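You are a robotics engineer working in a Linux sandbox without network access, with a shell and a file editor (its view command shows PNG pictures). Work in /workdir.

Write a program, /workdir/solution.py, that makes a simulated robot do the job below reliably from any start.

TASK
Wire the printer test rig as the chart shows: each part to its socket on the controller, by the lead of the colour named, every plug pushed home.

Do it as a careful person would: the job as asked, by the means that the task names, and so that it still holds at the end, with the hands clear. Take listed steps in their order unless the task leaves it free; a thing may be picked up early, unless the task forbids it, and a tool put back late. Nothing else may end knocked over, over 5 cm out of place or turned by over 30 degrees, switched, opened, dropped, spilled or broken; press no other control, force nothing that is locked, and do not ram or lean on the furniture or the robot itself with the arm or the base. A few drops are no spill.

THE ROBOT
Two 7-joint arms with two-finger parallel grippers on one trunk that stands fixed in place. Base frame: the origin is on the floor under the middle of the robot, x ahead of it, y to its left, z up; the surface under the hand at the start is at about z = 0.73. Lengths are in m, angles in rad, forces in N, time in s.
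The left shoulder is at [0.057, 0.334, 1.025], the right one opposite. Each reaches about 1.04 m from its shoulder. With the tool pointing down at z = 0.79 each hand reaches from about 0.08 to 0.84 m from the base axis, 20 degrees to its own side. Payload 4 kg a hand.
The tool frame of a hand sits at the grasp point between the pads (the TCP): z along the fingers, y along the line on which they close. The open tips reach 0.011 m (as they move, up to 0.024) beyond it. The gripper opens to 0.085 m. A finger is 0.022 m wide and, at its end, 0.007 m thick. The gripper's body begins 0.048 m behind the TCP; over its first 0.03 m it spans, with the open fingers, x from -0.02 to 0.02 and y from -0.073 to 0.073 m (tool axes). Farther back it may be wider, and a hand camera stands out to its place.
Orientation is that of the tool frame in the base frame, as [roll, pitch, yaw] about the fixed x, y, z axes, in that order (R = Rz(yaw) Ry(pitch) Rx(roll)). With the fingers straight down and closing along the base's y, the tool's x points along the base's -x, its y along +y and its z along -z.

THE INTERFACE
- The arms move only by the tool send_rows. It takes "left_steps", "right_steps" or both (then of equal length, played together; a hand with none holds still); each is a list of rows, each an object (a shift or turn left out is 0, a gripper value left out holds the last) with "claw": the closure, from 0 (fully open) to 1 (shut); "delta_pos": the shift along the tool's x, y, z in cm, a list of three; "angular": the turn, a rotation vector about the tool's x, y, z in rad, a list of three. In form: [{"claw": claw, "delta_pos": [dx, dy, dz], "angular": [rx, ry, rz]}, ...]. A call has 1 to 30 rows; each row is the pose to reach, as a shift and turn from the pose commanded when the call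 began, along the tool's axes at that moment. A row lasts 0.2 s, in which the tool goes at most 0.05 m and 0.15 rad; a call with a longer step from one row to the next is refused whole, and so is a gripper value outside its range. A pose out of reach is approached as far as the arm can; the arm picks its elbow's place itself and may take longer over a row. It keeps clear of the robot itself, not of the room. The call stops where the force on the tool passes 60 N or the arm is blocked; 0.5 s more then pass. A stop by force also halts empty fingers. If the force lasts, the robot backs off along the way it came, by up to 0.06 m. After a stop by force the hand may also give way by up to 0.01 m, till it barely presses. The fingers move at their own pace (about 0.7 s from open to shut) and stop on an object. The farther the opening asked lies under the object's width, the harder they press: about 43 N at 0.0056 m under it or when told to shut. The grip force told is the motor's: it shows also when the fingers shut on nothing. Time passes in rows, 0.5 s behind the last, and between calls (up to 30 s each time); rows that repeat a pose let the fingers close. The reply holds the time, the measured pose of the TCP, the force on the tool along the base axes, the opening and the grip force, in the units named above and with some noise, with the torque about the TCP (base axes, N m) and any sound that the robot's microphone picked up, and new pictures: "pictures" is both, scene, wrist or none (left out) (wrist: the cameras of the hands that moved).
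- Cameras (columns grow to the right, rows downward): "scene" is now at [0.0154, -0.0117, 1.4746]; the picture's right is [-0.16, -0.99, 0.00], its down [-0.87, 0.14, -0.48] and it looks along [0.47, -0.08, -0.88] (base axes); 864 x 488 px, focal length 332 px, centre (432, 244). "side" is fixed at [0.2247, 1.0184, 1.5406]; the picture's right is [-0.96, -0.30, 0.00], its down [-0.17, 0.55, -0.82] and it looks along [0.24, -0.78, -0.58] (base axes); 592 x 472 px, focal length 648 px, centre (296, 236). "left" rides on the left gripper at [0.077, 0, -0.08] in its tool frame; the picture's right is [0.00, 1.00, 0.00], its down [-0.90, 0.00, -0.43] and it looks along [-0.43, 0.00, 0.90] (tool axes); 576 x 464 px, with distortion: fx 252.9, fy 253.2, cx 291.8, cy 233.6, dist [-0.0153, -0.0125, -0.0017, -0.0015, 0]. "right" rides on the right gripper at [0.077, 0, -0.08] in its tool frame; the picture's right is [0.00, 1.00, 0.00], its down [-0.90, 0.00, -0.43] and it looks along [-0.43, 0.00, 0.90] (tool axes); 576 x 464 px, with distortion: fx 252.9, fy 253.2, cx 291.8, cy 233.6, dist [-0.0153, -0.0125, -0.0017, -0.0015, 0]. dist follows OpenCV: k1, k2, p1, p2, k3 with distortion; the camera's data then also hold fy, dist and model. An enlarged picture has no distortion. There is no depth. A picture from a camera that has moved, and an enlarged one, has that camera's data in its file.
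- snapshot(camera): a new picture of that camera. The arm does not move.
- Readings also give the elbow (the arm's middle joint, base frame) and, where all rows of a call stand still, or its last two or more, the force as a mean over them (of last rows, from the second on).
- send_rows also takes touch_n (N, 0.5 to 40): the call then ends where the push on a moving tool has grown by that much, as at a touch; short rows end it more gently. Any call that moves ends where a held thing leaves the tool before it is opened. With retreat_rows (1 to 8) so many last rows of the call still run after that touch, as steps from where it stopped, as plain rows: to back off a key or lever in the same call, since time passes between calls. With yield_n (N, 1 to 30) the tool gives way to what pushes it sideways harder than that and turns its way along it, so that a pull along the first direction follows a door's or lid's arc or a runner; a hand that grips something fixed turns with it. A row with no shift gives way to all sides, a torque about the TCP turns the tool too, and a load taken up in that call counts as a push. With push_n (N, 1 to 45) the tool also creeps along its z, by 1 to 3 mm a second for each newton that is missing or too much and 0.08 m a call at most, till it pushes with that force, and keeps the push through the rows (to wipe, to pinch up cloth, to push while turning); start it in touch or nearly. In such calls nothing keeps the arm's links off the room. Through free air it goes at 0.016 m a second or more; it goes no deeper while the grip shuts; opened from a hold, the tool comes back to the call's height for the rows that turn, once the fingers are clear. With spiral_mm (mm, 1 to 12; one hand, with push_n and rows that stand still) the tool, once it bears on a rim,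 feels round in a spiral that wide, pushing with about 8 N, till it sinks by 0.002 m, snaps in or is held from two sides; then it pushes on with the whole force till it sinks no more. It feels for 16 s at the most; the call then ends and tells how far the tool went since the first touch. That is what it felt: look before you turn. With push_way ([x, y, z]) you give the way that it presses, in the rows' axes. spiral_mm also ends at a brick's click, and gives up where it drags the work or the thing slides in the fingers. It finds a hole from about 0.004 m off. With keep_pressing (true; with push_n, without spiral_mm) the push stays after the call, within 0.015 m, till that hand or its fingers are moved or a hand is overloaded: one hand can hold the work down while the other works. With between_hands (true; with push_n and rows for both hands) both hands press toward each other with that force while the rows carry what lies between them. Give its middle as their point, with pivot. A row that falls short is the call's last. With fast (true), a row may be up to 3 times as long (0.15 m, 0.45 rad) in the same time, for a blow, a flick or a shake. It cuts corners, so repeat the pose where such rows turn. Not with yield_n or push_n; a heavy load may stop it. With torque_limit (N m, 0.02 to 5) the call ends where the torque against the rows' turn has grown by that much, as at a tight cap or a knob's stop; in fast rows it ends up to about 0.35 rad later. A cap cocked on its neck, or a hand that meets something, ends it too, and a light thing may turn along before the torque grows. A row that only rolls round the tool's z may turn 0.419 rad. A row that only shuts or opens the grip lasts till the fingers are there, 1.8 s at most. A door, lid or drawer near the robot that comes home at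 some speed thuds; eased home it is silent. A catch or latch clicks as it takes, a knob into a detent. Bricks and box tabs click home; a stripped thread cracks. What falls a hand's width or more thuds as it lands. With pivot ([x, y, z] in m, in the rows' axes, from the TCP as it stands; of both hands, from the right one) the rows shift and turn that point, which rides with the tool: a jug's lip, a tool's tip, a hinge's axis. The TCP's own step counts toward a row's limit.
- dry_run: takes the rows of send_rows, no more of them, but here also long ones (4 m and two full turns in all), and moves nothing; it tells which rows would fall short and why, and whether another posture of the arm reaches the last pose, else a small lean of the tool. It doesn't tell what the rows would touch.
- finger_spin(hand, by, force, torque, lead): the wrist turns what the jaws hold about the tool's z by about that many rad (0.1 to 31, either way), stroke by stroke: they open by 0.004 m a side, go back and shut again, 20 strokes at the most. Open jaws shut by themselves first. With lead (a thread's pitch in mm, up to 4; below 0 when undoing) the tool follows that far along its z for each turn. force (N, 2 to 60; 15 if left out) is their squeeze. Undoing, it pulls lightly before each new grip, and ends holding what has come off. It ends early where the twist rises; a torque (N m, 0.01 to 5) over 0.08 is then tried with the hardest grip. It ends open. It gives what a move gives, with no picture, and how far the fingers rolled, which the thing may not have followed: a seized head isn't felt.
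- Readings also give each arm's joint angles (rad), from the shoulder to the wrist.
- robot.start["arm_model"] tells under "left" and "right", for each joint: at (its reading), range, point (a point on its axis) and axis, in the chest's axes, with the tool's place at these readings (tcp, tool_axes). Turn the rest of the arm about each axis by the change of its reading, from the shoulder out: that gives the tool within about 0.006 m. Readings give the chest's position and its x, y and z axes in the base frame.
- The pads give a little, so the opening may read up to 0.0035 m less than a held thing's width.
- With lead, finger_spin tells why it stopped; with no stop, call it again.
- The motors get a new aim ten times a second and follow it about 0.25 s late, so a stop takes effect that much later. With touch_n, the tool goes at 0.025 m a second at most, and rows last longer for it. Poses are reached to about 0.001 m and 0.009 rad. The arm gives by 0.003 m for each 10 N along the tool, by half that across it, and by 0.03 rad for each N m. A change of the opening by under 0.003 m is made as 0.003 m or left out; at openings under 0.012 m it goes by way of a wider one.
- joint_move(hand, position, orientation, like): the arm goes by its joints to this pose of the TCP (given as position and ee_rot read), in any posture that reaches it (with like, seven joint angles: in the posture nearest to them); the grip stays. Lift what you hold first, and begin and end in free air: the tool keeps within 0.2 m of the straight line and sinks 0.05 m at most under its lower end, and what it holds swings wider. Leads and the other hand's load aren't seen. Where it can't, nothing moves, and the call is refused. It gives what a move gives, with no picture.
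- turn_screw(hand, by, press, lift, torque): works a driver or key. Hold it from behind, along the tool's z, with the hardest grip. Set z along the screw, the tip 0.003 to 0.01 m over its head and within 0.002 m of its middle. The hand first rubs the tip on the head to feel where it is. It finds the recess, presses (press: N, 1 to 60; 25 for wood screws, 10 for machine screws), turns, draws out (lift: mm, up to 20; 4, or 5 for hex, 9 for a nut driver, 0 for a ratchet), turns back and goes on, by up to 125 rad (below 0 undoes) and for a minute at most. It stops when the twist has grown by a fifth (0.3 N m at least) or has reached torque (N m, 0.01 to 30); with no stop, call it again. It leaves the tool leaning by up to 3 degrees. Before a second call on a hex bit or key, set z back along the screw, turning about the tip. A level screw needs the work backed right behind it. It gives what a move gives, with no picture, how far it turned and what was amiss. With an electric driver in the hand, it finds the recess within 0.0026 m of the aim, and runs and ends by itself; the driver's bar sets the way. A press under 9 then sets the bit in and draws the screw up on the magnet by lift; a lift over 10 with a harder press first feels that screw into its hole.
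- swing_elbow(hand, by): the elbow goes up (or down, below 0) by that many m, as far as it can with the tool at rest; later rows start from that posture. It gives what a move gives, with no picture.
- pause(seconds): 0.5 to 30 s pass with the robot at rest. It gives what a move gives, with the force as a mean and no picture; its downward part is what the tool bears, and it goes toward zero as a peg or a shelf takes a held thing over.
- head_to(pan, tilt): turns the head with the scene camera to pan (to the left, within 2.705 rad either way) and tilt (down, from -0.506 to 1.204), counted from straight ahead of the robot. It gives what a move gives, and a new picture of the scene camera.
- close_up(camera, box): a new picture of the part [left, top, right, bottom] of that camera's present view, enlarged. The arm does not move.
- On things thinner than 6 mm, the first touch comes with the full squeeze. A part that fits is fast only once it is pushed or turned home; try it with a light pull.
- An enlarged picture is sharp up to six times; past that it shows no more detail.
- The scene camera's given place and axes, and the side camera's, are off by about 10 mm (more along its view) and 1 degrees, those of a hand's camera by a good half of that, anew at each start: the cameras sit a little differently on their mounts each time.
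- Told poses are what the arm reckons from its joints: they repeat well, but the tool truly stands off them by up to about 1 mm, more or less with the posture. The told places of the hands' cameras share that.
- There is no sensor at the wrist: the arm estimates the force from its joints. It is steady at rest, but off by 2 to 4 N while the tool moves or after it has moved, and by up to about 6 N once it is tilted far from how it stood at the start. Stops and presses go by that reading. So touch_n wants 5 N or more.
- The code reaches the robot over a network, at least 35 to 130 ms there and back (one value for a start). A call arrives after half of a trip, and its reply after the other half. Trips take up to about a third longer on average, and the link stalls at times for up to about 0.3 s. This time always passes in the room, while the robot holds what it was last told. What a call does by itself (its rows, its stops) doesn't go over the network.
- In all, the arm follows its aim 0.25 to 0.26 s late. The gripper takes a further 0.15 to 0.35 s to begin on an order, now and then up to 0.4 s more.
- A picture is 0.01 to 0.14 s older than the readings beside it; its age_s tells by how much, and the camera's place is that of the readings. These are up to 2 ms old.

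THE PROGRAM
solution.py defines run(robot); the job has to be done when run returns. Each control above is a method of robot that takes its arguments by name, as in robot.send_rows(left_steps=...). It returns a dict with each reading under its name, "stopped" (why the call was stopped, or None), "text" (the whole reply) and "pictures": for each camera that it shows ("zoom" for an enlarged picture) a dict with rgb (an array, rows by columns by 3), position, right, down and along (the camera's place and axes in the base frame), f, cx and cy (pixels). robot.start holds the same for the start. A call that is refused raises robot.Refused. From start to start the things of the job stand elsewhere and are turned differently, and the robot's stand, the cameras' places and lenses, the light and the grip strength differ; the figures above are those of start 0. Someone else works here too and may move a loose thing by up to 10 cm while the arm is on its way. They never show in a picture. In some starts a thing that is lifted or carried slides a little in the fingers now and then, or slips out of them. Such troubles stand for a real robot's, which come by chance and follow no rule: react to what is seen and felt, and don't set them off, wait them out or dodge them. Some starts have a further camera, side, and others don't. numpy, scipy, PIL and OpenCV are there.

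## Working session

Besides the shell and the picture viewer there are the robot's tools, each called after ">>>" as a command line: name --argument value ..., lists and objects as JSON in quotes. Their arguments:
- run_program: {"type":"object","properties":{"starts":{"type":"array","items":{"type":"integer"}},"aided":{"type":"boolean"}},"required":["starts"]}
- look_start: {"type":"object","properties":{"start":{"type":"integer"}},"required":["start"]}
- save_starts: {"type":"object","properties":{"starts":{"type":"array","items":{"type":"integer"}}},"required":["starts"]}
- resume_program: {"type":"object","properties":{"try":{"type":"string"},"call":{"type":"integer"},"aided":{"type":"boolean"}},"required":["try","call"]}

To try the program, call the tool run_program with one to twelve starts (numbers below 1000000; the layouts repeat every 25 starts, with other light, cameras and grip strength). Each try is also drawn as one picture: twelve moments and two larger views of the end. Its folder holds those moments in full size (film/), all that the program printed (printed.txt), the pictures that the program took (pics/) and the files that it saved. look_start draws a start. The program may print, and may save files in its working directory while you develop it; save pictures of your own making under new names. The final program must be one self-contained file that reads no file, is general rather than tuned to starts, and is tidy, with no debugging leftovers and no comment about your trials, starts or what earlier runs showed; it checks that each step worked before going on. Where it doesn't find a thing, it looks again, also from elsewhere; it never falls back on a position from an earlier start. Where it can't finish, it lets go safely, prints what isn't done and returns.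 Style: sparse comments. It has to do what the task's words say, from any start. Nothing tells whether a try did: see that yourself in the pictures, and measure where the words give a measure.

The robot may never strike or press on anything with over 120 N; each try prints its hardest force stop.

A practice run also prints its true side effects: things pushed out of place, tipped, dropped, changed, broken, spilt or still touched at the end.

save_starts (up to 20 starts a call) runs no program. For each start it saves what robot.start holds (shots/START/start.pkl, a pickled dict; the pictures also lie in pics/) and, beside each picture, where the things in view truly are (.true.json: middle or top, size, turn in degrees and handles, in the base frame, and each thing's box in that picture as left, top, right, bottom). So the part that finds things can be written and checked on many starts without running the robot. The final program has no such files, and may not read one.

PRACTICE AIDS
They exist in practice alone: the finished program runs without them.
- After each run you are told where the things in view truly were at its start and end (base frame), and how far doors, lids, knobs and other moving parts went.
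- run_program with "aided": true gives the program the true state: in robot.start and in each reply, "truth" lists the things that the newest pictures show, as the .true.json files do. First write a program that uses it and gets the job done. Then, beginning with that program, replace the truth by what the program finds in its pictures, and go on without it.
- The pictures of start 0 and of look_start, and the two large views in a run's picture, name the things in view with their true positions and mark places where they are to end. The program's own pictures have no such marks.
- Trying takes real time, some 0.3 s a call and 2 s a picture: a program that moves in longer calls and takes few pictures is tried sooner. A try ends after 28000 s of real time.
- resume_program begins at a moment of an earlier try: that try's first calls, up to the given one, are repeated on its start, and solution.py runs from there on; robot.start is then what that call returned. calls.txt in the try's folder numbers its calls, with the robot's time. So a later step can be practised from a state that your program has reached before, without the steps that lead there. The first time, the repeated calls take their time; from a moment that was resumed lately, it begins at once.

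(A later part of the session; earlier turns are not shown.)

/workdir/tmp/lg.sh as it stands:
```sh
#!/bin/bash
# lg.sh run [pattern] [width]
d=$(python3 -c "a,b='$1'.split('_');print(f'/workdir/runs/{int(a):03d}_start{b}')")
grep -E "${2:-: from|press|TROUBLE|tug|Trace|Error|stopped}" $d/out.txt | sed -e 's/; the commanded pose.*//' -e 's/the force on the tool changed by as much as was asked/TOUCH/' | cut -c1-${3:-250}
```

```bash
cd /workdir; cat src/p4_plugs.py; cat tmp/e3.py; ls runs | tail -20
```

```text
# ---------------------------------------------------------------- the leads

HUES = {'red': 2, 'orange': 25, 'yellow': 52, 'green': 132, 'blue': 218, 'purple': 262}
HALF_BODY = np.array([0.013, 0.009, 0.007])
CABLE = 0.31
CELL = 0.001

Plug = namedtuple('Plug', 'colour position heading pitch roll score', defaults=(0.0, 0.0, 0.0, 1.0))


def plug_shape():
    """The rounded body and the cable's boot, as convex point clouds; x points to the tip."""
    ball = box_corners(*[(0, 1)] * 3)[1:]
    ball /= np.linalg.norm(ball, axis=1)[:, None]
    body = (box_corners(*[(-1, 1)] * 3)[:, None] * (HALF_BODY - 0.002 + 0.002 * ball)).reshape(-1, 3)
    ring = np.array([[0, np.cos(a), np.sin(a)] for a in np.arange(12) * np.pi / 6])
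    return body, np.vstack([0.0045 * ring - [0.013, 0, 0], 0.003 * ring - [0.021, 0, 0]])


BODY, BOOT = plug_shape()
TIP = box_corners((0.013, 0.026), (-0.006, 0.006), (-0.004, 0.004))
GLINT_ZONE = box_corners((-0.03, 0.008), (-0.016, 0.016), (0, 0.007))
CABLE_STUB = box_corners((-0.033, -0.021), (-0.002, 0.002), (-0.003, 0.001))
FIXTURES = [box_corners((-0.023, 0.084), (-0.36, 0.36), (0, 0.012)), CONTROLLER,
            box_corners((0.012, 0.042), (-0.33, -0.3), (0.05, 0.09))] + [
    box_corners((0, 0.045), (y - 0.021, y + 0.021), (0.012, 0.062)) for y in (-0.315, -0.245, -0.175, 0.175, 0.245, 0.315)]


def plug_axes(heading, pitch=0.0, roll=0.0):
    return Rotation.from_euler('ZYX', [heading, pitch, roll]).as_matrix()


def on_side(plug):
    return abs(np.sin(plug.roll)) > 0.7


def apart(plug, other):
    return np.linalg.norm((plug.position - other.position)[:2])


def same(plug, other):
    return plug.colour == other.colour and apart(plug, other) < 0.025


def chroma(image):
    """Colourfulness as a complex number whose angle is the hue."""
    r, g, b = np.moveaxis(image, -1, 0)
    return (r - (g + b) / 2 + 0.866j * (g - b)) / (image.max(-1) + 0.15)


def developed(view, blur):
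    """The picture without the roll-off that washes out sunlit colours, and each channel's share of its white."""
    raw = cv2.GaussianBlur(view.rgb.astype(np.float32), (0, 0), blur)
    return np.where(raw > 200, 200 + 55 * np.arctanh(np.maximum(raw - 200, 0) / 56.5), raw), raw / raw.max()


def tint_of(relative, level):
    """Chroma from channels relative to the table's. Sunlight clips red and then green, which must not pass for a hue."""
    relative, clipped = relative.copy(), np.clip((level - 0.87) / 0.05, 0, 1)
    for n in (1, 0):
        relative[..., n] += clipped[..., n] * np.maximum(relative[..., n + 1] - relative[..., n], 0)
    return chroma(relative)


def glints(level):
    """A soft mask of what is nearly white, and brighter than the table is anywhere."""
    return np.clip((np.median(level, -1) - max(np.percentile(level[..., 1], 80) + 0.03, 0.81)) / 0.06, 0, 1)


def hue_gap(tint, colour):
    return np.abs(wrap(np.angle(tint) - np.radians(HUES[colour])))


def seat(socket):
    return np.array([-HALF_BODY[0], socket.y, socket.z])


def tip_length(socket):
    return 0.01 if socket.round else 0.013


def large_pieces(mask):
    pieces = cv2.connectedComponents(cv2.morphologyEx(mask.astype(np.uint8), cv2.MORPH_OPEN, np.ones((2, 2))))[1]
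    return np.where(np.bincount(pieces.ravel())[pieces] > 70, pieces, 0)


class TableMap:
    """The table in front of the rig as seen from above, a millimetre to a cell, with the cells of each lead."""

    def __init__(self, views, rig, xs, ys, seated=()):
        self.rig, self.eye = rig, rig.local(views[0].position)
        self.cells = grid(np.arange(*xs, CELL), np.arange(*ys, CELL), [HALF_BODY[2]])
        points = rig.world(self.cells)
        self.image, self.level = np.zeros((2, *self.cells.shape), np.float32)
        self.seen = np.zeros(self.cells.shape[:2], bool)
        for view in views:
            inside = view.covers(points, 1)
            for layer, source in zip((self.image, self.level), developed(view, max(0.5, CELL * view.f / self.eye[2] / 3))):
                layer[inside] = view.sample(points, source)[inside]
            self.seen |= inside
        fixtures = FIXTURES + [1.15 * BODY + seat(s) for s in seated]
        self.seen &= ~cv2.dilate(self.silhouette(fixtures), np.ones((7, 7))).astype(bool)
        self.usual = np.median(self.image[self.seen], 0) if self.seen.any() else np.full(3, 128.0)
        self.table = self.table_colour(self.usual)
        self.masks = self.colour_masks()
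        self.leads = {c: large_pieces(m > 0.5) > 0 for c, m in self.masks.items()}
        self.plugs = {c: self.find_plugs(c) for c in HUES}

    def table_colour(self, usual):
        plain = self.seen & (np.abs(chroma(self.image / usual)) < 0.17) & (self.image[..., 1] > 0.45 * usual[1])
        weight = cv2.erode(plain.astype(np.float32), np.ones((3, 3)))[..., None]
        total = cv2.blur(cv2.blur(np.dstack([self.image * weight, weight]), (31, 31)), (31, 31))
        return (total[..., :3] + 0.01 * usual) / (total[..., 3:] + 0.01)

    def colour_masks(self):
        """A soft mask for each colour. In sunlight orange can look yellow, and yellow white: there the cells around decide."""
        relative = self.image / self.table
        tint = np.where(self.seen, tint_of(relative, self.level), 0)
        nearest, strength = np.argmin([hue_gap(tint, c) for c in HUES], 0), np.clip((np.abs(tint) - 0.1) / 0.1, 0, 1)
        orange, yellow = (list(HUES).index(c) for c in ('orange', 'yellow'))
        warm, clipped = np.isin(nearest, (orange, yellow)), self.level[..., 0] > 0.92
        bleached = clipped & (self.level[..., 1] < 0.97) & (relative[..., 2] > 0.65 * relative[..., 1]) & (relative[..., 1] < 1.2)
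        votes = np.where((nearest == yellow) & ~bleached, 1, -1) * np.where(clipped, 0.2, 1) * warm * (strength == 1)
        votes = cv2.GaussianBlur(votes, (0, 0), 6)
        nearest = np.where(warm & clipped, np.where(votes > 0, yellow, orange), nearest)
        white = (glints(self.level) > 0.5) & (relative[..., 1] > 1.12) & (votes > 0.002) & (warm | (strength < 0.5)) & self.seen
        return {c: np.where(white, n == yellow, strength * (nearest == n)).astype(np.float32) for n, c in enumerate(HUES)}

    def index(self, points):
        return (np.asarray(points)[..., :2] - self.cells[0, 0, :2]) / CELL

    def silhouette(self, parts, corner=(0, 0), shape=None):
        out = np.zeros(shape or self.seen.shape, np.uint8)
        for part in parts:
            rays = part - self.eye
            flat = self.eye + rays * (HALF_BODY[2] - self.eye[2]) / np.minimum(rays[:, 2:], -0.01)
            hull = cv2.convexHull(np.round((self.index(flat) - corner)[:, ::-1] * 8).astype(np.int32))
            cv2.fillConvexPoly(out, hull, 1, shift=3)
        return out

    def cover(self, plug, parts=(BODY, BOOT), **window):
        return self.silhouette([p @ turned(plug.heading).T + plug.position for p in parts], **window)

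    def match_plug(self, colour, mask, cell):
        """The best placing of a plug's silhouette on the mask near the given cell."""
        half, slack = 45, 8
        padded = np.pad((mask - 0.5) * self.seen, half + slack).astype(np.float32)
        patch = padded[cell[0]:cell[0] + 2 * (half + slack) + 1, cell[1]:cell[1] + 2 * (half + slack) + 1]
        window, best = {'corner': cell - half, 'shape': (2 * half + 1,) * 2}, None
        for heading in np.arange(-np.pi, np.pi, np.pi / 24):
            plug = Plug(colour, self.cells[tuple(cell)], heading)
            body, whole, tip = (self.cover(plug, p, **window) for p in ([BODY], [BODY, BOOT, CABLE_STUB], [TIP]))
            rim = cv2.dilate(body, np.ones((9, 9))) & ~cv2.dilate(whole, np.ones((2, 2)))
            template = (whole + 1.5 * (whole - body)) * (1 - tip) - rim
            scores = cv2.matchTemplate(patch, template.astype(np.float32), cv2.TM_CCORR) * 2 / np.abs(template).sum()
            if best is None or scores.max() > best.score:
                shift = (np.array(np.unravel_index(scores.argmax(), scores.shape)) - slack) * CELL
                best = plug._replace(position=plug.position + [*shift, 0], score=float(scores.max()))
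        return best

    def find_plugs(self, colour):
        """The loose plugs of a colour, in the rig frame, the clearest first."""
        mask, found = self.masks[colour].copy(), []
        for _ in range(5):
            bulk = cv2.GaussianBlur(mask, (0, 0), 5)
            if bulk.max() < 0.5:
                break
            cell = np.array(np.unravel_index(bulk.argmax(), bulk.shape))
            plug = self.match_plug(colour, mask, cell)
            mask *= 1 - cv2.dilate(self.cover(plug), np.ones((5, 5)))
            if plug.score > 0.4:
                found.append(plug)
        return sorted(found, key=lambda p: -p.score)

    def inside(self, colour, points):
        """How deep points lie inside the loop of a lead; below zero outside."""
        cells = np.argwhere(self.leads[colour]).astype(np.float32)
        loop = cv2.convexHull(cells if len(cells) else np.full((1, 2), -1e4, np.float32))
        return np.apply_along_axis(lambda at: cv2.pointPolygonTest(loop, at.tolist(), True), -1, self.index(points)) * CELL

    def bodies(self, plugs):
        return sum((self.cover(p, (BODY, BOOT, TIP)) for p in plugs), 0 * self.seen) > 0

    def lies_on(self, upper, lower):
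        """Whether the cable of one lead breaks the line of another."""
        pieces = large_pieces(self.leads[lower])
        near = sum(cv2.dilate((pieces == n).astype(np.uint8), np.ones((11, 11))) for n in np.unique(pieces)[1:])
        plugs = ndimage.binary_dilation(self.bodies(self.plugs[upper]), iterations=3)
        return np.sum((near > 1) & self.leads[upper] & ~plugs) >= 6

    def traps(self, upper, lower):
        """Whether one lead lies on another so that a plug of either is caught inside the other's loop."""
        caught = any(self.inside(a, p.position) > -0.01 for a, b in ((upper, lower), (lower, upper)) for p in self.plugs[b])
        return caught and self.lies_on(upper, lower)

    def foreign(self, colour):
        return np.any([m for c, m in self.leads.items() if c != colour], 0)

    def beneath(self, colours):
        """The cells over which these leads may pass, if they are off the table."""
        cables = sum((self.leads[c] for c in colours), 0.0 * self.seen)
        shown = (self.eye + (self.cells - self.eye) * (HALF_BODY[2] - self.eye[2]) / (z - self.eye[2]) for z in np.arange(0.007, 0.03, 0.005))
        return sum(self.read(cables, at) for at in shown) > 0.5

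    def read(self, image, points):
        at = self.index(points)
        return ndimage.map_coordinates(image, at.reshape(-1, 2).T, order=1).reshape(at.shape[:-1])

    def room(self, colour):
        """Each cell's distance from the other leads and from what is out of sight."""
        return ndimage.distance_transform_edt(self.seen & ~self.foreign(colour)) * CELL

    def count(self, colours, xs, ys):
        """How many cells of these leads lie in boxes, given as arrays of their lower and upper bounds."""
        total = cv2.integral(sum((self.leads[c] for c in colours), 0 * self.seen).astype(np.uint8))
        (x0, x1), (y0, y1) = (np.clip((np.array(bounds) - self.cells[0, 0, n]) / CELL, 0, self.seen.shape[n]).astype(int)
                              for n, bounds in enumerate((xs, ys)))
        return total[x1, y1] - total[x0, y1] - total[x1, y0] + total[x0, y0]

    def trace(self, plug, step=0.008):
        """Points along the cable, from this plug on for as long as it can be followed."""
        own = cv2.GaussianBlur(self.leads[plug.colour].astype(np.float32), (0, 0), 1.5)
        likely = own + 0.3 * (self.foreign(plug.colour) | ~self.seen)
        heading, lost = plug.heading + np.pi, 0
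        rays = plug.position - 0.021 * direction(plug.heading) - self.eye
        points = [self.eye + rays * (HALF_BODY[2] - self.eye[2]) / rays[2]]
        while len(points) < CABLE / step and lost < 4:
            ahead = lambda bend: points[-1] + np.linspace(0.5, 2, 6)[:, None] * step * direction(heading + bend)
            heading += max(np.linspace(-0.7, 0.7, 15), key=lambda bend: self.read(likely, ahead(bend)).mean() - 0.2 * bend ** 2)
            points.append(points[-1] + step * direction(heading))
            lost = 0 if self.read(own, points[-1]) > 0.3 else lost + 1
        return np.array(points[:len(points) - lost])

    def room_beside(self, plug):
        """How far it is from the plug's axis to the next plug, and to the next cable: (left, right) for each."""
        solid = self.bodies(p for plugs in self.plugs.values() for p in plugs if apart(p, plug) > 0.012 and not same(p, plug))
        own = self.leads[plug.colour] & ~cv2.dilate(self.cover(plug), np.ones((11, 11))).astype(bool)
        along, across, _ = np.moveaxis((self.cells - plug.position) @ turned(plug.heading), -1, 0)
        beside = np.abs(along + 0.002) < 0.015
        return [np.array([np.min(side * across[cells & beside & (side * across > -0.002)], initial=0.06) for side in (1, -1)])
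                for cells in (solid, self.foreign(plug.colour) | own)]


def lead_mask(view, table, centre, axes, colour):
    """A soft mask of the colour and glints that the picture shows where the plug is expected; None if that is not its colour."""
    image, level = developed(view, 1.0)
    inside, around = (view.region(points @ axes.T + centre) for points in (0.8 * BODY, GLINT_ZONE))
    tint = tint_of(image / table, level)
    glint = glints(level) * around * (2 * np.sum(level[inside].max(-1) > 0.85) > inside.sum())
    own = (hue_gap(tint, colour) < 0.4) & (np.abs(tint) > 0.1)
    least = 0.3 * max(inside.sum(), 50)
    if np.sum(own[inside]) < least and not (colour == 'yellow' and np.sum(glint[inside]) >= least and np.sum(own[around]) > 20):
        return None
    own &= inside if np.sum(own[inside]) >= least else around
    tint *= np.exp(-1j * np.angle(tint[own].sum()))
    strength = tint.real - 2 * np.maximum(np.abs(tint.imag) - 0.02, 0) * np.clip((0.96 - level[..., 1]) / 0.06, 0, 1)
    return np.clip(np.maximum(strength / max(np.percentile(strength[own], 30), 0.1), glint), 0, 1).astype(np.float32)


def plug_mask(view, rig, table, plug):
    return lead_mask(view, table, rig.world(plug.position), plug_axes(rig.heading + plug.heading), plug.colour)


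def refine(view, rig, mask, plug, spread):
    """Fits a plug's place and attitude, as far as `spread` frees them; its score becomes the share of its outline found."""
    place = lambda x: [rig.world(p @ plug_axes(*x[3:]).T + x[:3]) for p in (BODY, BOOT)]
    x, share = fit_outline([(view, mask)], place, [*plug.position, *plug[2:5]], spread,
                           [0.008, 0.008, 0.006, 0.004, 0.004, 0.003, 0.002, 0.002, 0.002])
    return Plug(plug.colour, x[:3], *x[3:], share)


def fit_plug(view, rig, table, plug):
    """The pose of a loose plug: flat on the table if that explains its outline, else tilted or raised."""
    mask = plug_mask(view, rig, table, plug)
    if mask is None:
        return plug._replace(score=0.0)
    at_height = lambda p, z: p._replace(position=rig.local(view.cast(view.project(rig.world(p.position)), TABLE + z)))
    flats = [at_height(plug, z)._replace(pitch=0.0, roll=roll) for z, roll in ((HALF_BODY[2], 0), (HALF_BODY[1], np.pi / 2))]
    flat = max((refine(view, rig, mask, p, [0.01, 0.01, 0, 0.4, 0, 0]) for p in flats), key=lambda p: p.score)
    if flat.score > 0.9:
        return flat
    starts = [at_height(flat, z)._replace(pitch=pitch, roll=roll) for (z, pitch), roll
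              in itertools.product(((0.009, 0), (0.012, 0.3), (0.028, 0)), (0, 0.6, -0.6, np.pi / 2))]
    free = max((refine(view, rig, mask, p, [0.02, 0.02, 0.02, 0.4, 0.5, 0.6]) for p in starts), key=lambda p: p.score)
    resting = -np.min(BODY @ plug_axes(*free[2:5])[2])
    if free.score < flat.score + 0.06 + 0.3 * max(0.9 - free.score, 0):
        return flat
    return at_height(free, resting) if free.position[2] < resting + 0.0035 else free


def gap_at(view, rig, table, socket, colour):
    """How far the plug in a socket stands out; None if no plug of this colour is seen in it."""
    middle = seat(socket) - [0.003, 0, 0]
    mask = lead_mask(view, table, rig.world(middle), plug_axes(rig.heading), colour)
    if mask is None:
        return None
    fits = []
    for roll in (0, np.pi / 2) if socket.round else (0,):
        place = lambda x: [rig.world(p @ plug_axes(0, 0, roll).T + middle + [*x, 0]) for p in (BODY, BOOT)]
        fits.append(fit_outline([(view, mask)], place, [0, 0], [0.01, 0.003], [0.009, 0.007, 0.005, 0.004, 0.003, 0.002]))
    (back, aside), share = max(fits, key=lambda fit: fit[1])
    print(f'  gap {socket.name} {3 - back * 1000:.1f} {aside * 1000:.1f} {share:.2f}')  # DBG
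    return 0.003 - back if share > 0.38 and abs(aside) < 0.003 and back > -0.009 else None


class Exp(Job):
    ncarry = nline = 0
    rolled = False

    def carry(self, hold, goal):
        self.ncarry += 1
        arm = hold.grip.arm
        if not self.rolled and self.ncarry >= 3 and not WIRING[hold.plug.colour][0].round and not is_seated(hold.partner) and not on_side(hold.plug):
            middle = np.array([*hold.plug.position[:2], 0.021])
            upright = self.hand_at(hold.grip, middle, hold.offset)
            for way in (1, -1):
                tilt = Rotation.from_rotvec(1.08 * way * direction(upright.heading))
                tilted = upright._replace(position=self.rig.world(middle) + tilt.apply(upright.position - self.rig.world(middle)), roll=1.08 * way)
                if arm.reaches([raised(upright, 0.03), raised(tilted, 0.03), tilted, withdrawn(tilted, 0.04)]):
                    self.rolled = True
                    print('INJECT roll', way, hold.plug.colour, 'call', self.robot.n)
                    arm.go(raised(upright, 0.03), raised(tilted, 0.03), step=0.02)
                    arm.move(tilted, touch_n=6)
                    arm.grip(0.026); self.held = None
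                    arm.move(withdrawn(arm.pose, 0.04), raised(withdrawn(arm.pose, 0.04), 0.04), step=0.01)
                    return self.fake()
        if self.ncarry in (7, 16):
            arm.move(*self.flight(hold.grip, hold.offset, hold.plug, hold.partner, goal)[:4 + (self.ncarry == 7)], touch_n=10)
            print('INJECT drop in flight', hold.plug.colour, 'call', self.robot.n)
            self.let_go(arm); self.fake()
        super().carry(hold, goal)

    def fake(self):
        raise Trouble('injected')

    def line_up(self, hold, socket):
        self.nline += 1
        out = super().line_up(hold, socket)
        if self.nline in (1, 5, 10):
            print('INJECT drop at socket', socket.name, 'call', self.robot.n)
            self.let_go(hold.grip.arm); self.fake()
        return out


def run(robot):
    Exp(robot).wire()
018_start2
018_start6
019_start1
019_start10
019_start3
019_start4
020_start136
020_start28
020_start29
020_start31
020_start32
020_start33
020_start54
020_start55
020_start58
020_start82
021_start11
021_start27
021_start55
021_start82
```

```bash
cd /workdir; tmp/lg.sh 21_55 ': from|TROUBLE|tug|Trace|press|pick|grip |line up|gap|INJECT' 260 | sed -n 1,90p
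```

```text
orange: from [-0.086  0.167] to [-0.19   0.165] cost 2.29 call 43 order rbpyog
  pick orange [-0.086  0.168  0.007] h 0.39 p 0.00 r 0.00 score 0.94 room [0.06 0.06] [0.06 0.06] left lean 0.0 twist 0.00
  grip open 0.0179 F [ 1.52 -0.31  1.92] offset [-1.9 -0.2 19.6] score 0.82 dh 0.014
orange: from [-0.124  0.234] to [-0.19  0.24] cost 1.12 call 63 order rbpyog
  pick orange [-0.124  0.236  0.007] h -0.05 p 0.00 r 0.00 score 0.93 room [0.06 0.06] [0.06 0.06] left lean 0.0 twist 0.00
  grip open 0.0179 F [ 0.27 -1.67  1.46] offset [-2.3  0.1 19.2] score 0.82 dh -0.013
red: from [-0.083  0.031] to controller X cost 2.50 call 83 order rbpyog
  pick red [-0.081  0.032  0.007] h -0.06 p 0.00 r 0.00 score 0.91 room [0.052 0.027] [0.053 0.027] right lean 0.1 twist 0.00
  grip open 0.0179 F [-0.54  1.65  1.23] offset [-3.8 -0.9 20.3] score 0.86 dh 0.029
INJECT roll 1 red call 95
TROUBLE injected call 99 
red: from [-0.06   0.092] to X motor cost 2.49 call 104 order rbpyog
  pick red [-0.06   0.093  0.007] h -0.20 p 0.00 r 0.00 score 0.92 room [0.06 0.04] [0.06  0.039] left lean 0.0 twist 0.00
  grip open 0.0179 F [ 0.41 -0.06  0.98] offset [-2.   0.4 19.2] score 0.83 dh -0.008
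  line up X motor seen True hole [0.5 0.  0. ] slid [ 0.3  0.4 -0.  -0.1  0.8] share 0.88
INJECT drop at socket X motor call 118
TROUBLE injected call 120 
red: from [-0.035  0.244] to X motor cost 2.26 call 124 order rbpyog
  pick red [-0.038  0.243  0.015] h 0.11 p -0.10 r -0.02 score 0.94 room [0.06 0.06] [0.06 0.06] left lean 0.1 twist 0.00
  grip open 0.0179 F [-0.49 -1.88  2.91] offset [-9.2 -0.1 21.1] score 0.51 dh 0.015
  line up X motor seen True hole [ 0.3 -0.1  0. ] slid [ 0.5 -0.4  0.  -1.1 -1.5] share 0.61
  press False 1.6/0 3.5/-1 5.0/1 5.0/7 5.1/11 5.0/15 5.0/19 5.4/17/-0.05 5.9/15/-0.10 6.6/17/-0.15 6.4/20/-0.10 5.8/21/-0.05 5.4/23 4.7/23/0.05 4.4/24/0.10 5.0/22/0.05 5.5/23 5.1/23/0.05 4.5/24/0.10 4.0/25/0.15 4.7/24/0.10 5.0/22/0.05 5.5/21 6.1/23/-0.05 6.5/1
TROUBLE the red plug did not go into the X motor socket call 178 
red: from [-0.079  0.075] to controller X cost 2.70 call 182 order rbpyog
  pick red [-0.077  0.076  0.007] h -0.91 p 0.00 r 0.00 score 0.92 room [0.06 0.06] [0.06 0.06] right lean 0.1 twist -0.00
  grip open 0.0179 F [-1.12  0.96  1.04] offset [-4.  -1.7 19.8] score 0.81 dh 0.016
  line up controller X seen True hole [ 1.3 -0.   0. ] slid [ 0.4 -1.   0.  -0.4 11.2] share 0.85
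  press True 2.3/1 3.6/2 4.4/6 5.4/8 7.8/7 7.8/9 8.7/14 9.6/15 10.0/18 10.1/20 14.1/16 [-16.  -3.   1.] [16.1 -0.1 -0.3] [ 0.  -1.2  1.3] -0.022
  gap controller X -1.6 -0.5 0.93
red: from [-0.056  0.212] to X motor cost 1.06 call 219 order rbpyog
  pick red [-0.054  0.213  0.007] h 0.75 p 0.00 r 0.00 score 0.94 room [0.06 0.06] [0.06 0.06] left lean 0.0 twist 0.00
  grip open 0.0179 F [-0.34 -1.19  1.71] offset [-1.4  0.2 19.4] score 0.75 dh 0.017
INJECT drop in flight red call 231
TROUBLE injected call 233 
red: from [-0.046  0.207] to X motor cost 1.06 call 237 order rbpyog
  pick red [-0.044  0.207  0.007] h 0.72 p 0.00 r 0.00 score 0.93 room [0.06 0.06] [0.06 0.06] left lean 0.0 twist 0.00
  grip open 0.0179 F [-0.54 -1.2   2.23] offset [-2.  -0.1 19.1] score 0.75 dh 0.018
  line up X motor seen True hole [0.4 0.2 0. ] slid [-0.4  0.  -0.  -0.1  0.6] share 0.89
  press True 2.0/1 2.7/3 3.7/5 4.3/8 6.9/6 7.4/11 8.2/13 8.6/15 8.7/19 12.9/17 [-17.   1.   3.] [14.9 -1.5  0.6] [0. 0. 1.] -0.02
  gap X motor -0.6 -0.4 0.92
purple: from [-0.14  -0.135] to [-0.15 -0.21] cost 3.09 call 272 order bpyog
  pick purple [-0.141 -0.135  0.007] h 0.05 p 0.00 r 0.00 score 0.94 room [0.06 0.06] [0.029 0.06 ] right lean 0.0 twist 0.00
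  grip open 0.0179 F [-0.79 -0.39  1.3 ] offset [-3.  -0.6 19.2] score 0.88 dh 0.023
purple: from [-0.139 -0.068] to [-0.15 -0.15] cost 1.14 call 292 order bpyog
  pick purple [-0.14  -0.068  0.007] h 0.57 p 0.00 r 0.00 score 0.95 room [0.06 0.06] [0.042 0.024] right lean 0.0 twist 0.00
  grip open 0.0179 F [-0.03  0.43  1.49] offset [-2.2 -0.4 19.3] score 0.89 dh 0.022
blue: from [-0.081 -0.011] to controller FAN cost 2.84 call 312 order bpyog
  pick blue [-0.082 -0.01   0.007] h 0.18 p 0.00 r 0.00 score 0.94 room [0.06 0.06] [0.06 0.06] left lean 0.1 twist 0.00
  grip open 0.0179 F [-0.42 -1.01  1.12] offset [-4.2 -0.1 19.6] score 0.81 dh -0.002
  line up controller FAN seen True hole [-0.6 -0.1  0. ] slid [-0.1 -0.3  0.  -0.2 -3.8] share 0.82
INJECT drop at socket controller FAN call 326
TROUBLE injected call 328 
blue: from [-0.034  0.098] to controller FAN cost 2.67 call 332 order bpyog
  pick blue [-0.038  0.1    0.015] h 0.06 p 0.01 r 0.05 score 0.95 room [0.06 0.06] [0.06 0.06] left lean 0.1 twist 0.00
  grip open 0.0179 F [ 0.33 -1.51  1.4 ] offset [-9.2  0.3 19.7] score 0.54 dh -0.015
  line up controller FAN seen True hole [-0.5  0.2  0. ] slid [-0.1  0.   0.  -0.1  3.8] share 0.50
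  press False 2.3/-2 4.5/-1 5.7/1 5.6/5 5.6/10 5.8/12 5.7/14 5.7/18 5.8/21 5.9/25 5.9/29 6.7/31 7.5/32 8.9/33 10.6/32 12.3/31 15.2/30 17.8/27 19.7/24 19.8/27 20.0/30 20.1/34 20.1/37 20.1/38 20.1/38 20.1/39 19.8/41/0.05 17.0/42/0.10 13.6/43/0.15 13.8/-1/0.10 15
  gap controller FAN 12.7 -0.6 0.34
TROUBLE the blue plug is not in the controller FAN socket call 407 
  tug [-0.083  0.102  0.007] 3.1 [-0.05   0.001  0.   ] 0.0023 [-0.0004 -0.0002 -0.0002]
blue: from [-0.061  0.102] to controller FAN cost 2.53 call 427 order bpyog
  pick blue [-0.061  0.102  0.007] h 0.13 p 0.00 r 0.00 score 0.93 room [0.06 0.06] [0.06 0.06] left lean 0.1 twist 0.00
  grip open 0.0179 F [ 0.07 -0.81  1.32] offset [-4.   0.  20.4] score 0.83 dh -0.013
  line up controller FAN seen True hole [-0.2 -0.   0. ] slid [ 0.3 -0.1  0.  -0.4 -4.2] share 0.84
  press True 1.0/2 2.1/3 3.0/6 4.6/7 5.2/10 5.7/11 9.8/9 [-9.  1.  1.] [11.8  0.1 -0.2] [0. 0. 0.] -0.01
  gap controller FAN -0.4 -0.0 0.93
blue: from [-0.071 -0.05 ] to fan cost 1.40 call 459 order bpyog
  pick blue [-0.073 -0.049  0.007] h -0.69 p 0.00 r 0.00 score 0.94 room [0.06 0.06] [0.06 0.06] left lean 0.2 twist 0.00
  grip open 0.0179 F [ 0.89 -0.24  2.85] offset [-5.7  0.4 21.3] score 0.86 dh 0.000
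  line up fan seen True hole [1.2 0.1 0. ] slid [ 1.3  0.3  0.  -1.1  1.6] share 0.69
  press True 1.6/1 2.6/5 3.3/8 4.3/10 4.6/13 4.9/15 5.5/18 5.8/21 6.1/25 6.1/28 10.1/25 [-25.   2.   3.] [12.1 -0.4 -0.1] [0.  0.2 0.9] -0.025
  gap fan -0.2 0.2 0.90
purple: from [-0.145 -0.211] to feed motor cost 2.14 call 497 order pyog
  pick purple [-0.146 -0.212  0.007] h -0.05 p 0.00 r 0.00 score 0.95 room [0.051 0.06 ] [0.051 0.06 ] right lean 0.0 twist -0.00
  grip open 0.0179 F [-0.7   0.75  0.95] offset [-1.7 -1.  19.4] score 0.90 dh 0.026
  line up feed motor seen True hole [-0.9  0.1  0. ] slid [ 0.4 -0.3 -0.  -0.1 12.9] share 0.85
  press True 1.3/1 2.0/4 3.0/7 3.6/10 6.4/9 6.8/12 7.3/15 7.8/18 8.8/20 8.9/24 12.6/20 [-20.  -0.   4.] [14.6 -0.4  0.2] [0.  0.  1.9] -0.033
  gap feed motor 0.7 -0.5 0.90
purple: from [-0.125 -0.142] to controller FEED cost 1.46 call 534 order pyog
  pick purple [-0.126 -0.143  0.007] h 0.83 p 0.00 r 0.00 score 0.93 room [0.06 0.06] [0.06 0.06] right lean 0.0 twist -0.20
  grip open 0.0179 F [-0.14  1.99  2.21] offset [-1.5  0.2 19. ] score 0.91 dh 0.013
INJECT drop in flight purple call 546
TROUBLE injected call 548 
purple: from [-0.046 -0.083] to controller FEED cost 1.35 call 552 order pyog
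  pick purple [-0.046 -0.084  0.007] h 0.65 p 0.00 r 0.00 score 0.94 room [0.06 0.06] [0.06 0.06] right lean 0.1 twist -0.20
  grip open 0.0179 F [-0.74  0.35  1.28] offset [-3.3 -0.4 20.4] score 0.89 dh 0.011
  line up controller FEED seen True hole [ 1.  -0.1  0. ] slid [ 0.   0.   0.  -0.3 13.3] share 0.87
INJECT drop at socket controller FEED call 566
TROUBLE injected call 568 
purple: from [-0.045 -0.038] to controller FEED cost 1.45 call 572 order pyog
```

```bash
cd /workdir; cat tmp/sh.py; cat tmp/t7.py
```

```text
import sys; sys.path.insert(0,'/workdir/tmp')
from rl import *
# sh.py ncol w run:idx,idx,lo-hi ...   (idx = first picture at or after that call; 'oN' = overview pair at or before N, stitched)
ims=[];names=[]
for a in sys.argv[3:]:
    r,l=a.split(':'); P=pics(load(r))
    for t in l.split(','):
        if t[0]=='o':
            S=[(i,p) for i,c,p in P if c=='scene' and i<=int(t[1:])][-2:]
            A=sorted(S,key=lambda s:-s[1]['cx']); 
            from lib import View,grid
            vs=[View(p) for i,p in S]; mid=np.mean([v.cast(np.array(v.rgb.shape[1::-1])/2,0.737) for v in vs],0)
            g=grid(mid[0]+np.arange(0.22,-0.2,-0.001),mid[1]+np.arange(0.5,-0.5,-0.001),[0.737]); im=np.zeros(g.shape,np.uint8)
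            for v in vs: m=v.covers(g,1); im[m]=v.sample(g)[m]
            ims.append(im); names.append(f'{r} {t}')
        else:
            Q=[(i,p) for i,c,p in P if int(t.split('-')[0])<=i<=int(t.split('-')[1]) and c!='scene'] if '-' in t else [(i,p) for i,c,p in P if i>=int(t)][:1]
            ims+=[p['rgb'] for i,p in Q]; names+=[f'{r} {i}' for i,p in Q]
sheet(ims,ncol=int(sys.argv[1]),w=int(sys.argv[2]),names=names)
import sys,time; sys.path.insert(0,'/workdir/tmp')
from rl import *; from lib import *
import lib
from lib_old import restored
_move=Arm.move
def _m(s,*a,**k):
    x=_move(s,*a,**k); return None if x=='out of reach' else x
def setup(run,align=True):
    r=Replay(run); j=Job(r); Arm.move=_m; old=int(run.split('_')[0])<=20
    if not align: j.align_scene=lambda *a:setattr(j,'args',a)
    lib.print=lambda *a,**k:None
    s=j.find_rig(); r.n+=old; j.survey(s); del lib.print; Arm.move=_move
    return r,j
if __name__=='__main__':
  for run in sys.argv[1:]:
    r,j=setup(run); m=j.overview(); L=r.L
    ims=[]
    for i,c,p in pics(L):
        if c in('left','right') and L[i-2][0]=='send_rows' and 'claw' in L[i-2][1][c+'_steps'][0] and 'angular' in L[i-1][1].get(c+'_steps',[{}])[0] and i>45:
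            arm=j.arms[c=='right']; v=View(p,arm.mount); y=j.rig.local(L[i-1][2][c+'_position'])[1]
            s=min(SOCKETS,key=lambda s:abs(s.y-y)); col=[k for k in WIRING if s in WIRING[k]][0]
            lib.white_of=lambda v: np.median(balanced_cast,0)
            hov=[q for k,cc,q in pics(L) if cc==c and k<i][-4]
            balanced_cast=restored(hov['rgb']).reshape(-1,3)
            g=gap_at(v,j.rig,s,col); print(run,s.name,g and np.round(np.array(g)*[1000,1000,1],2)); ims.append(v.rgb)
    if len(ims)>5: sheet(ims,ncol=6,w=300)
```

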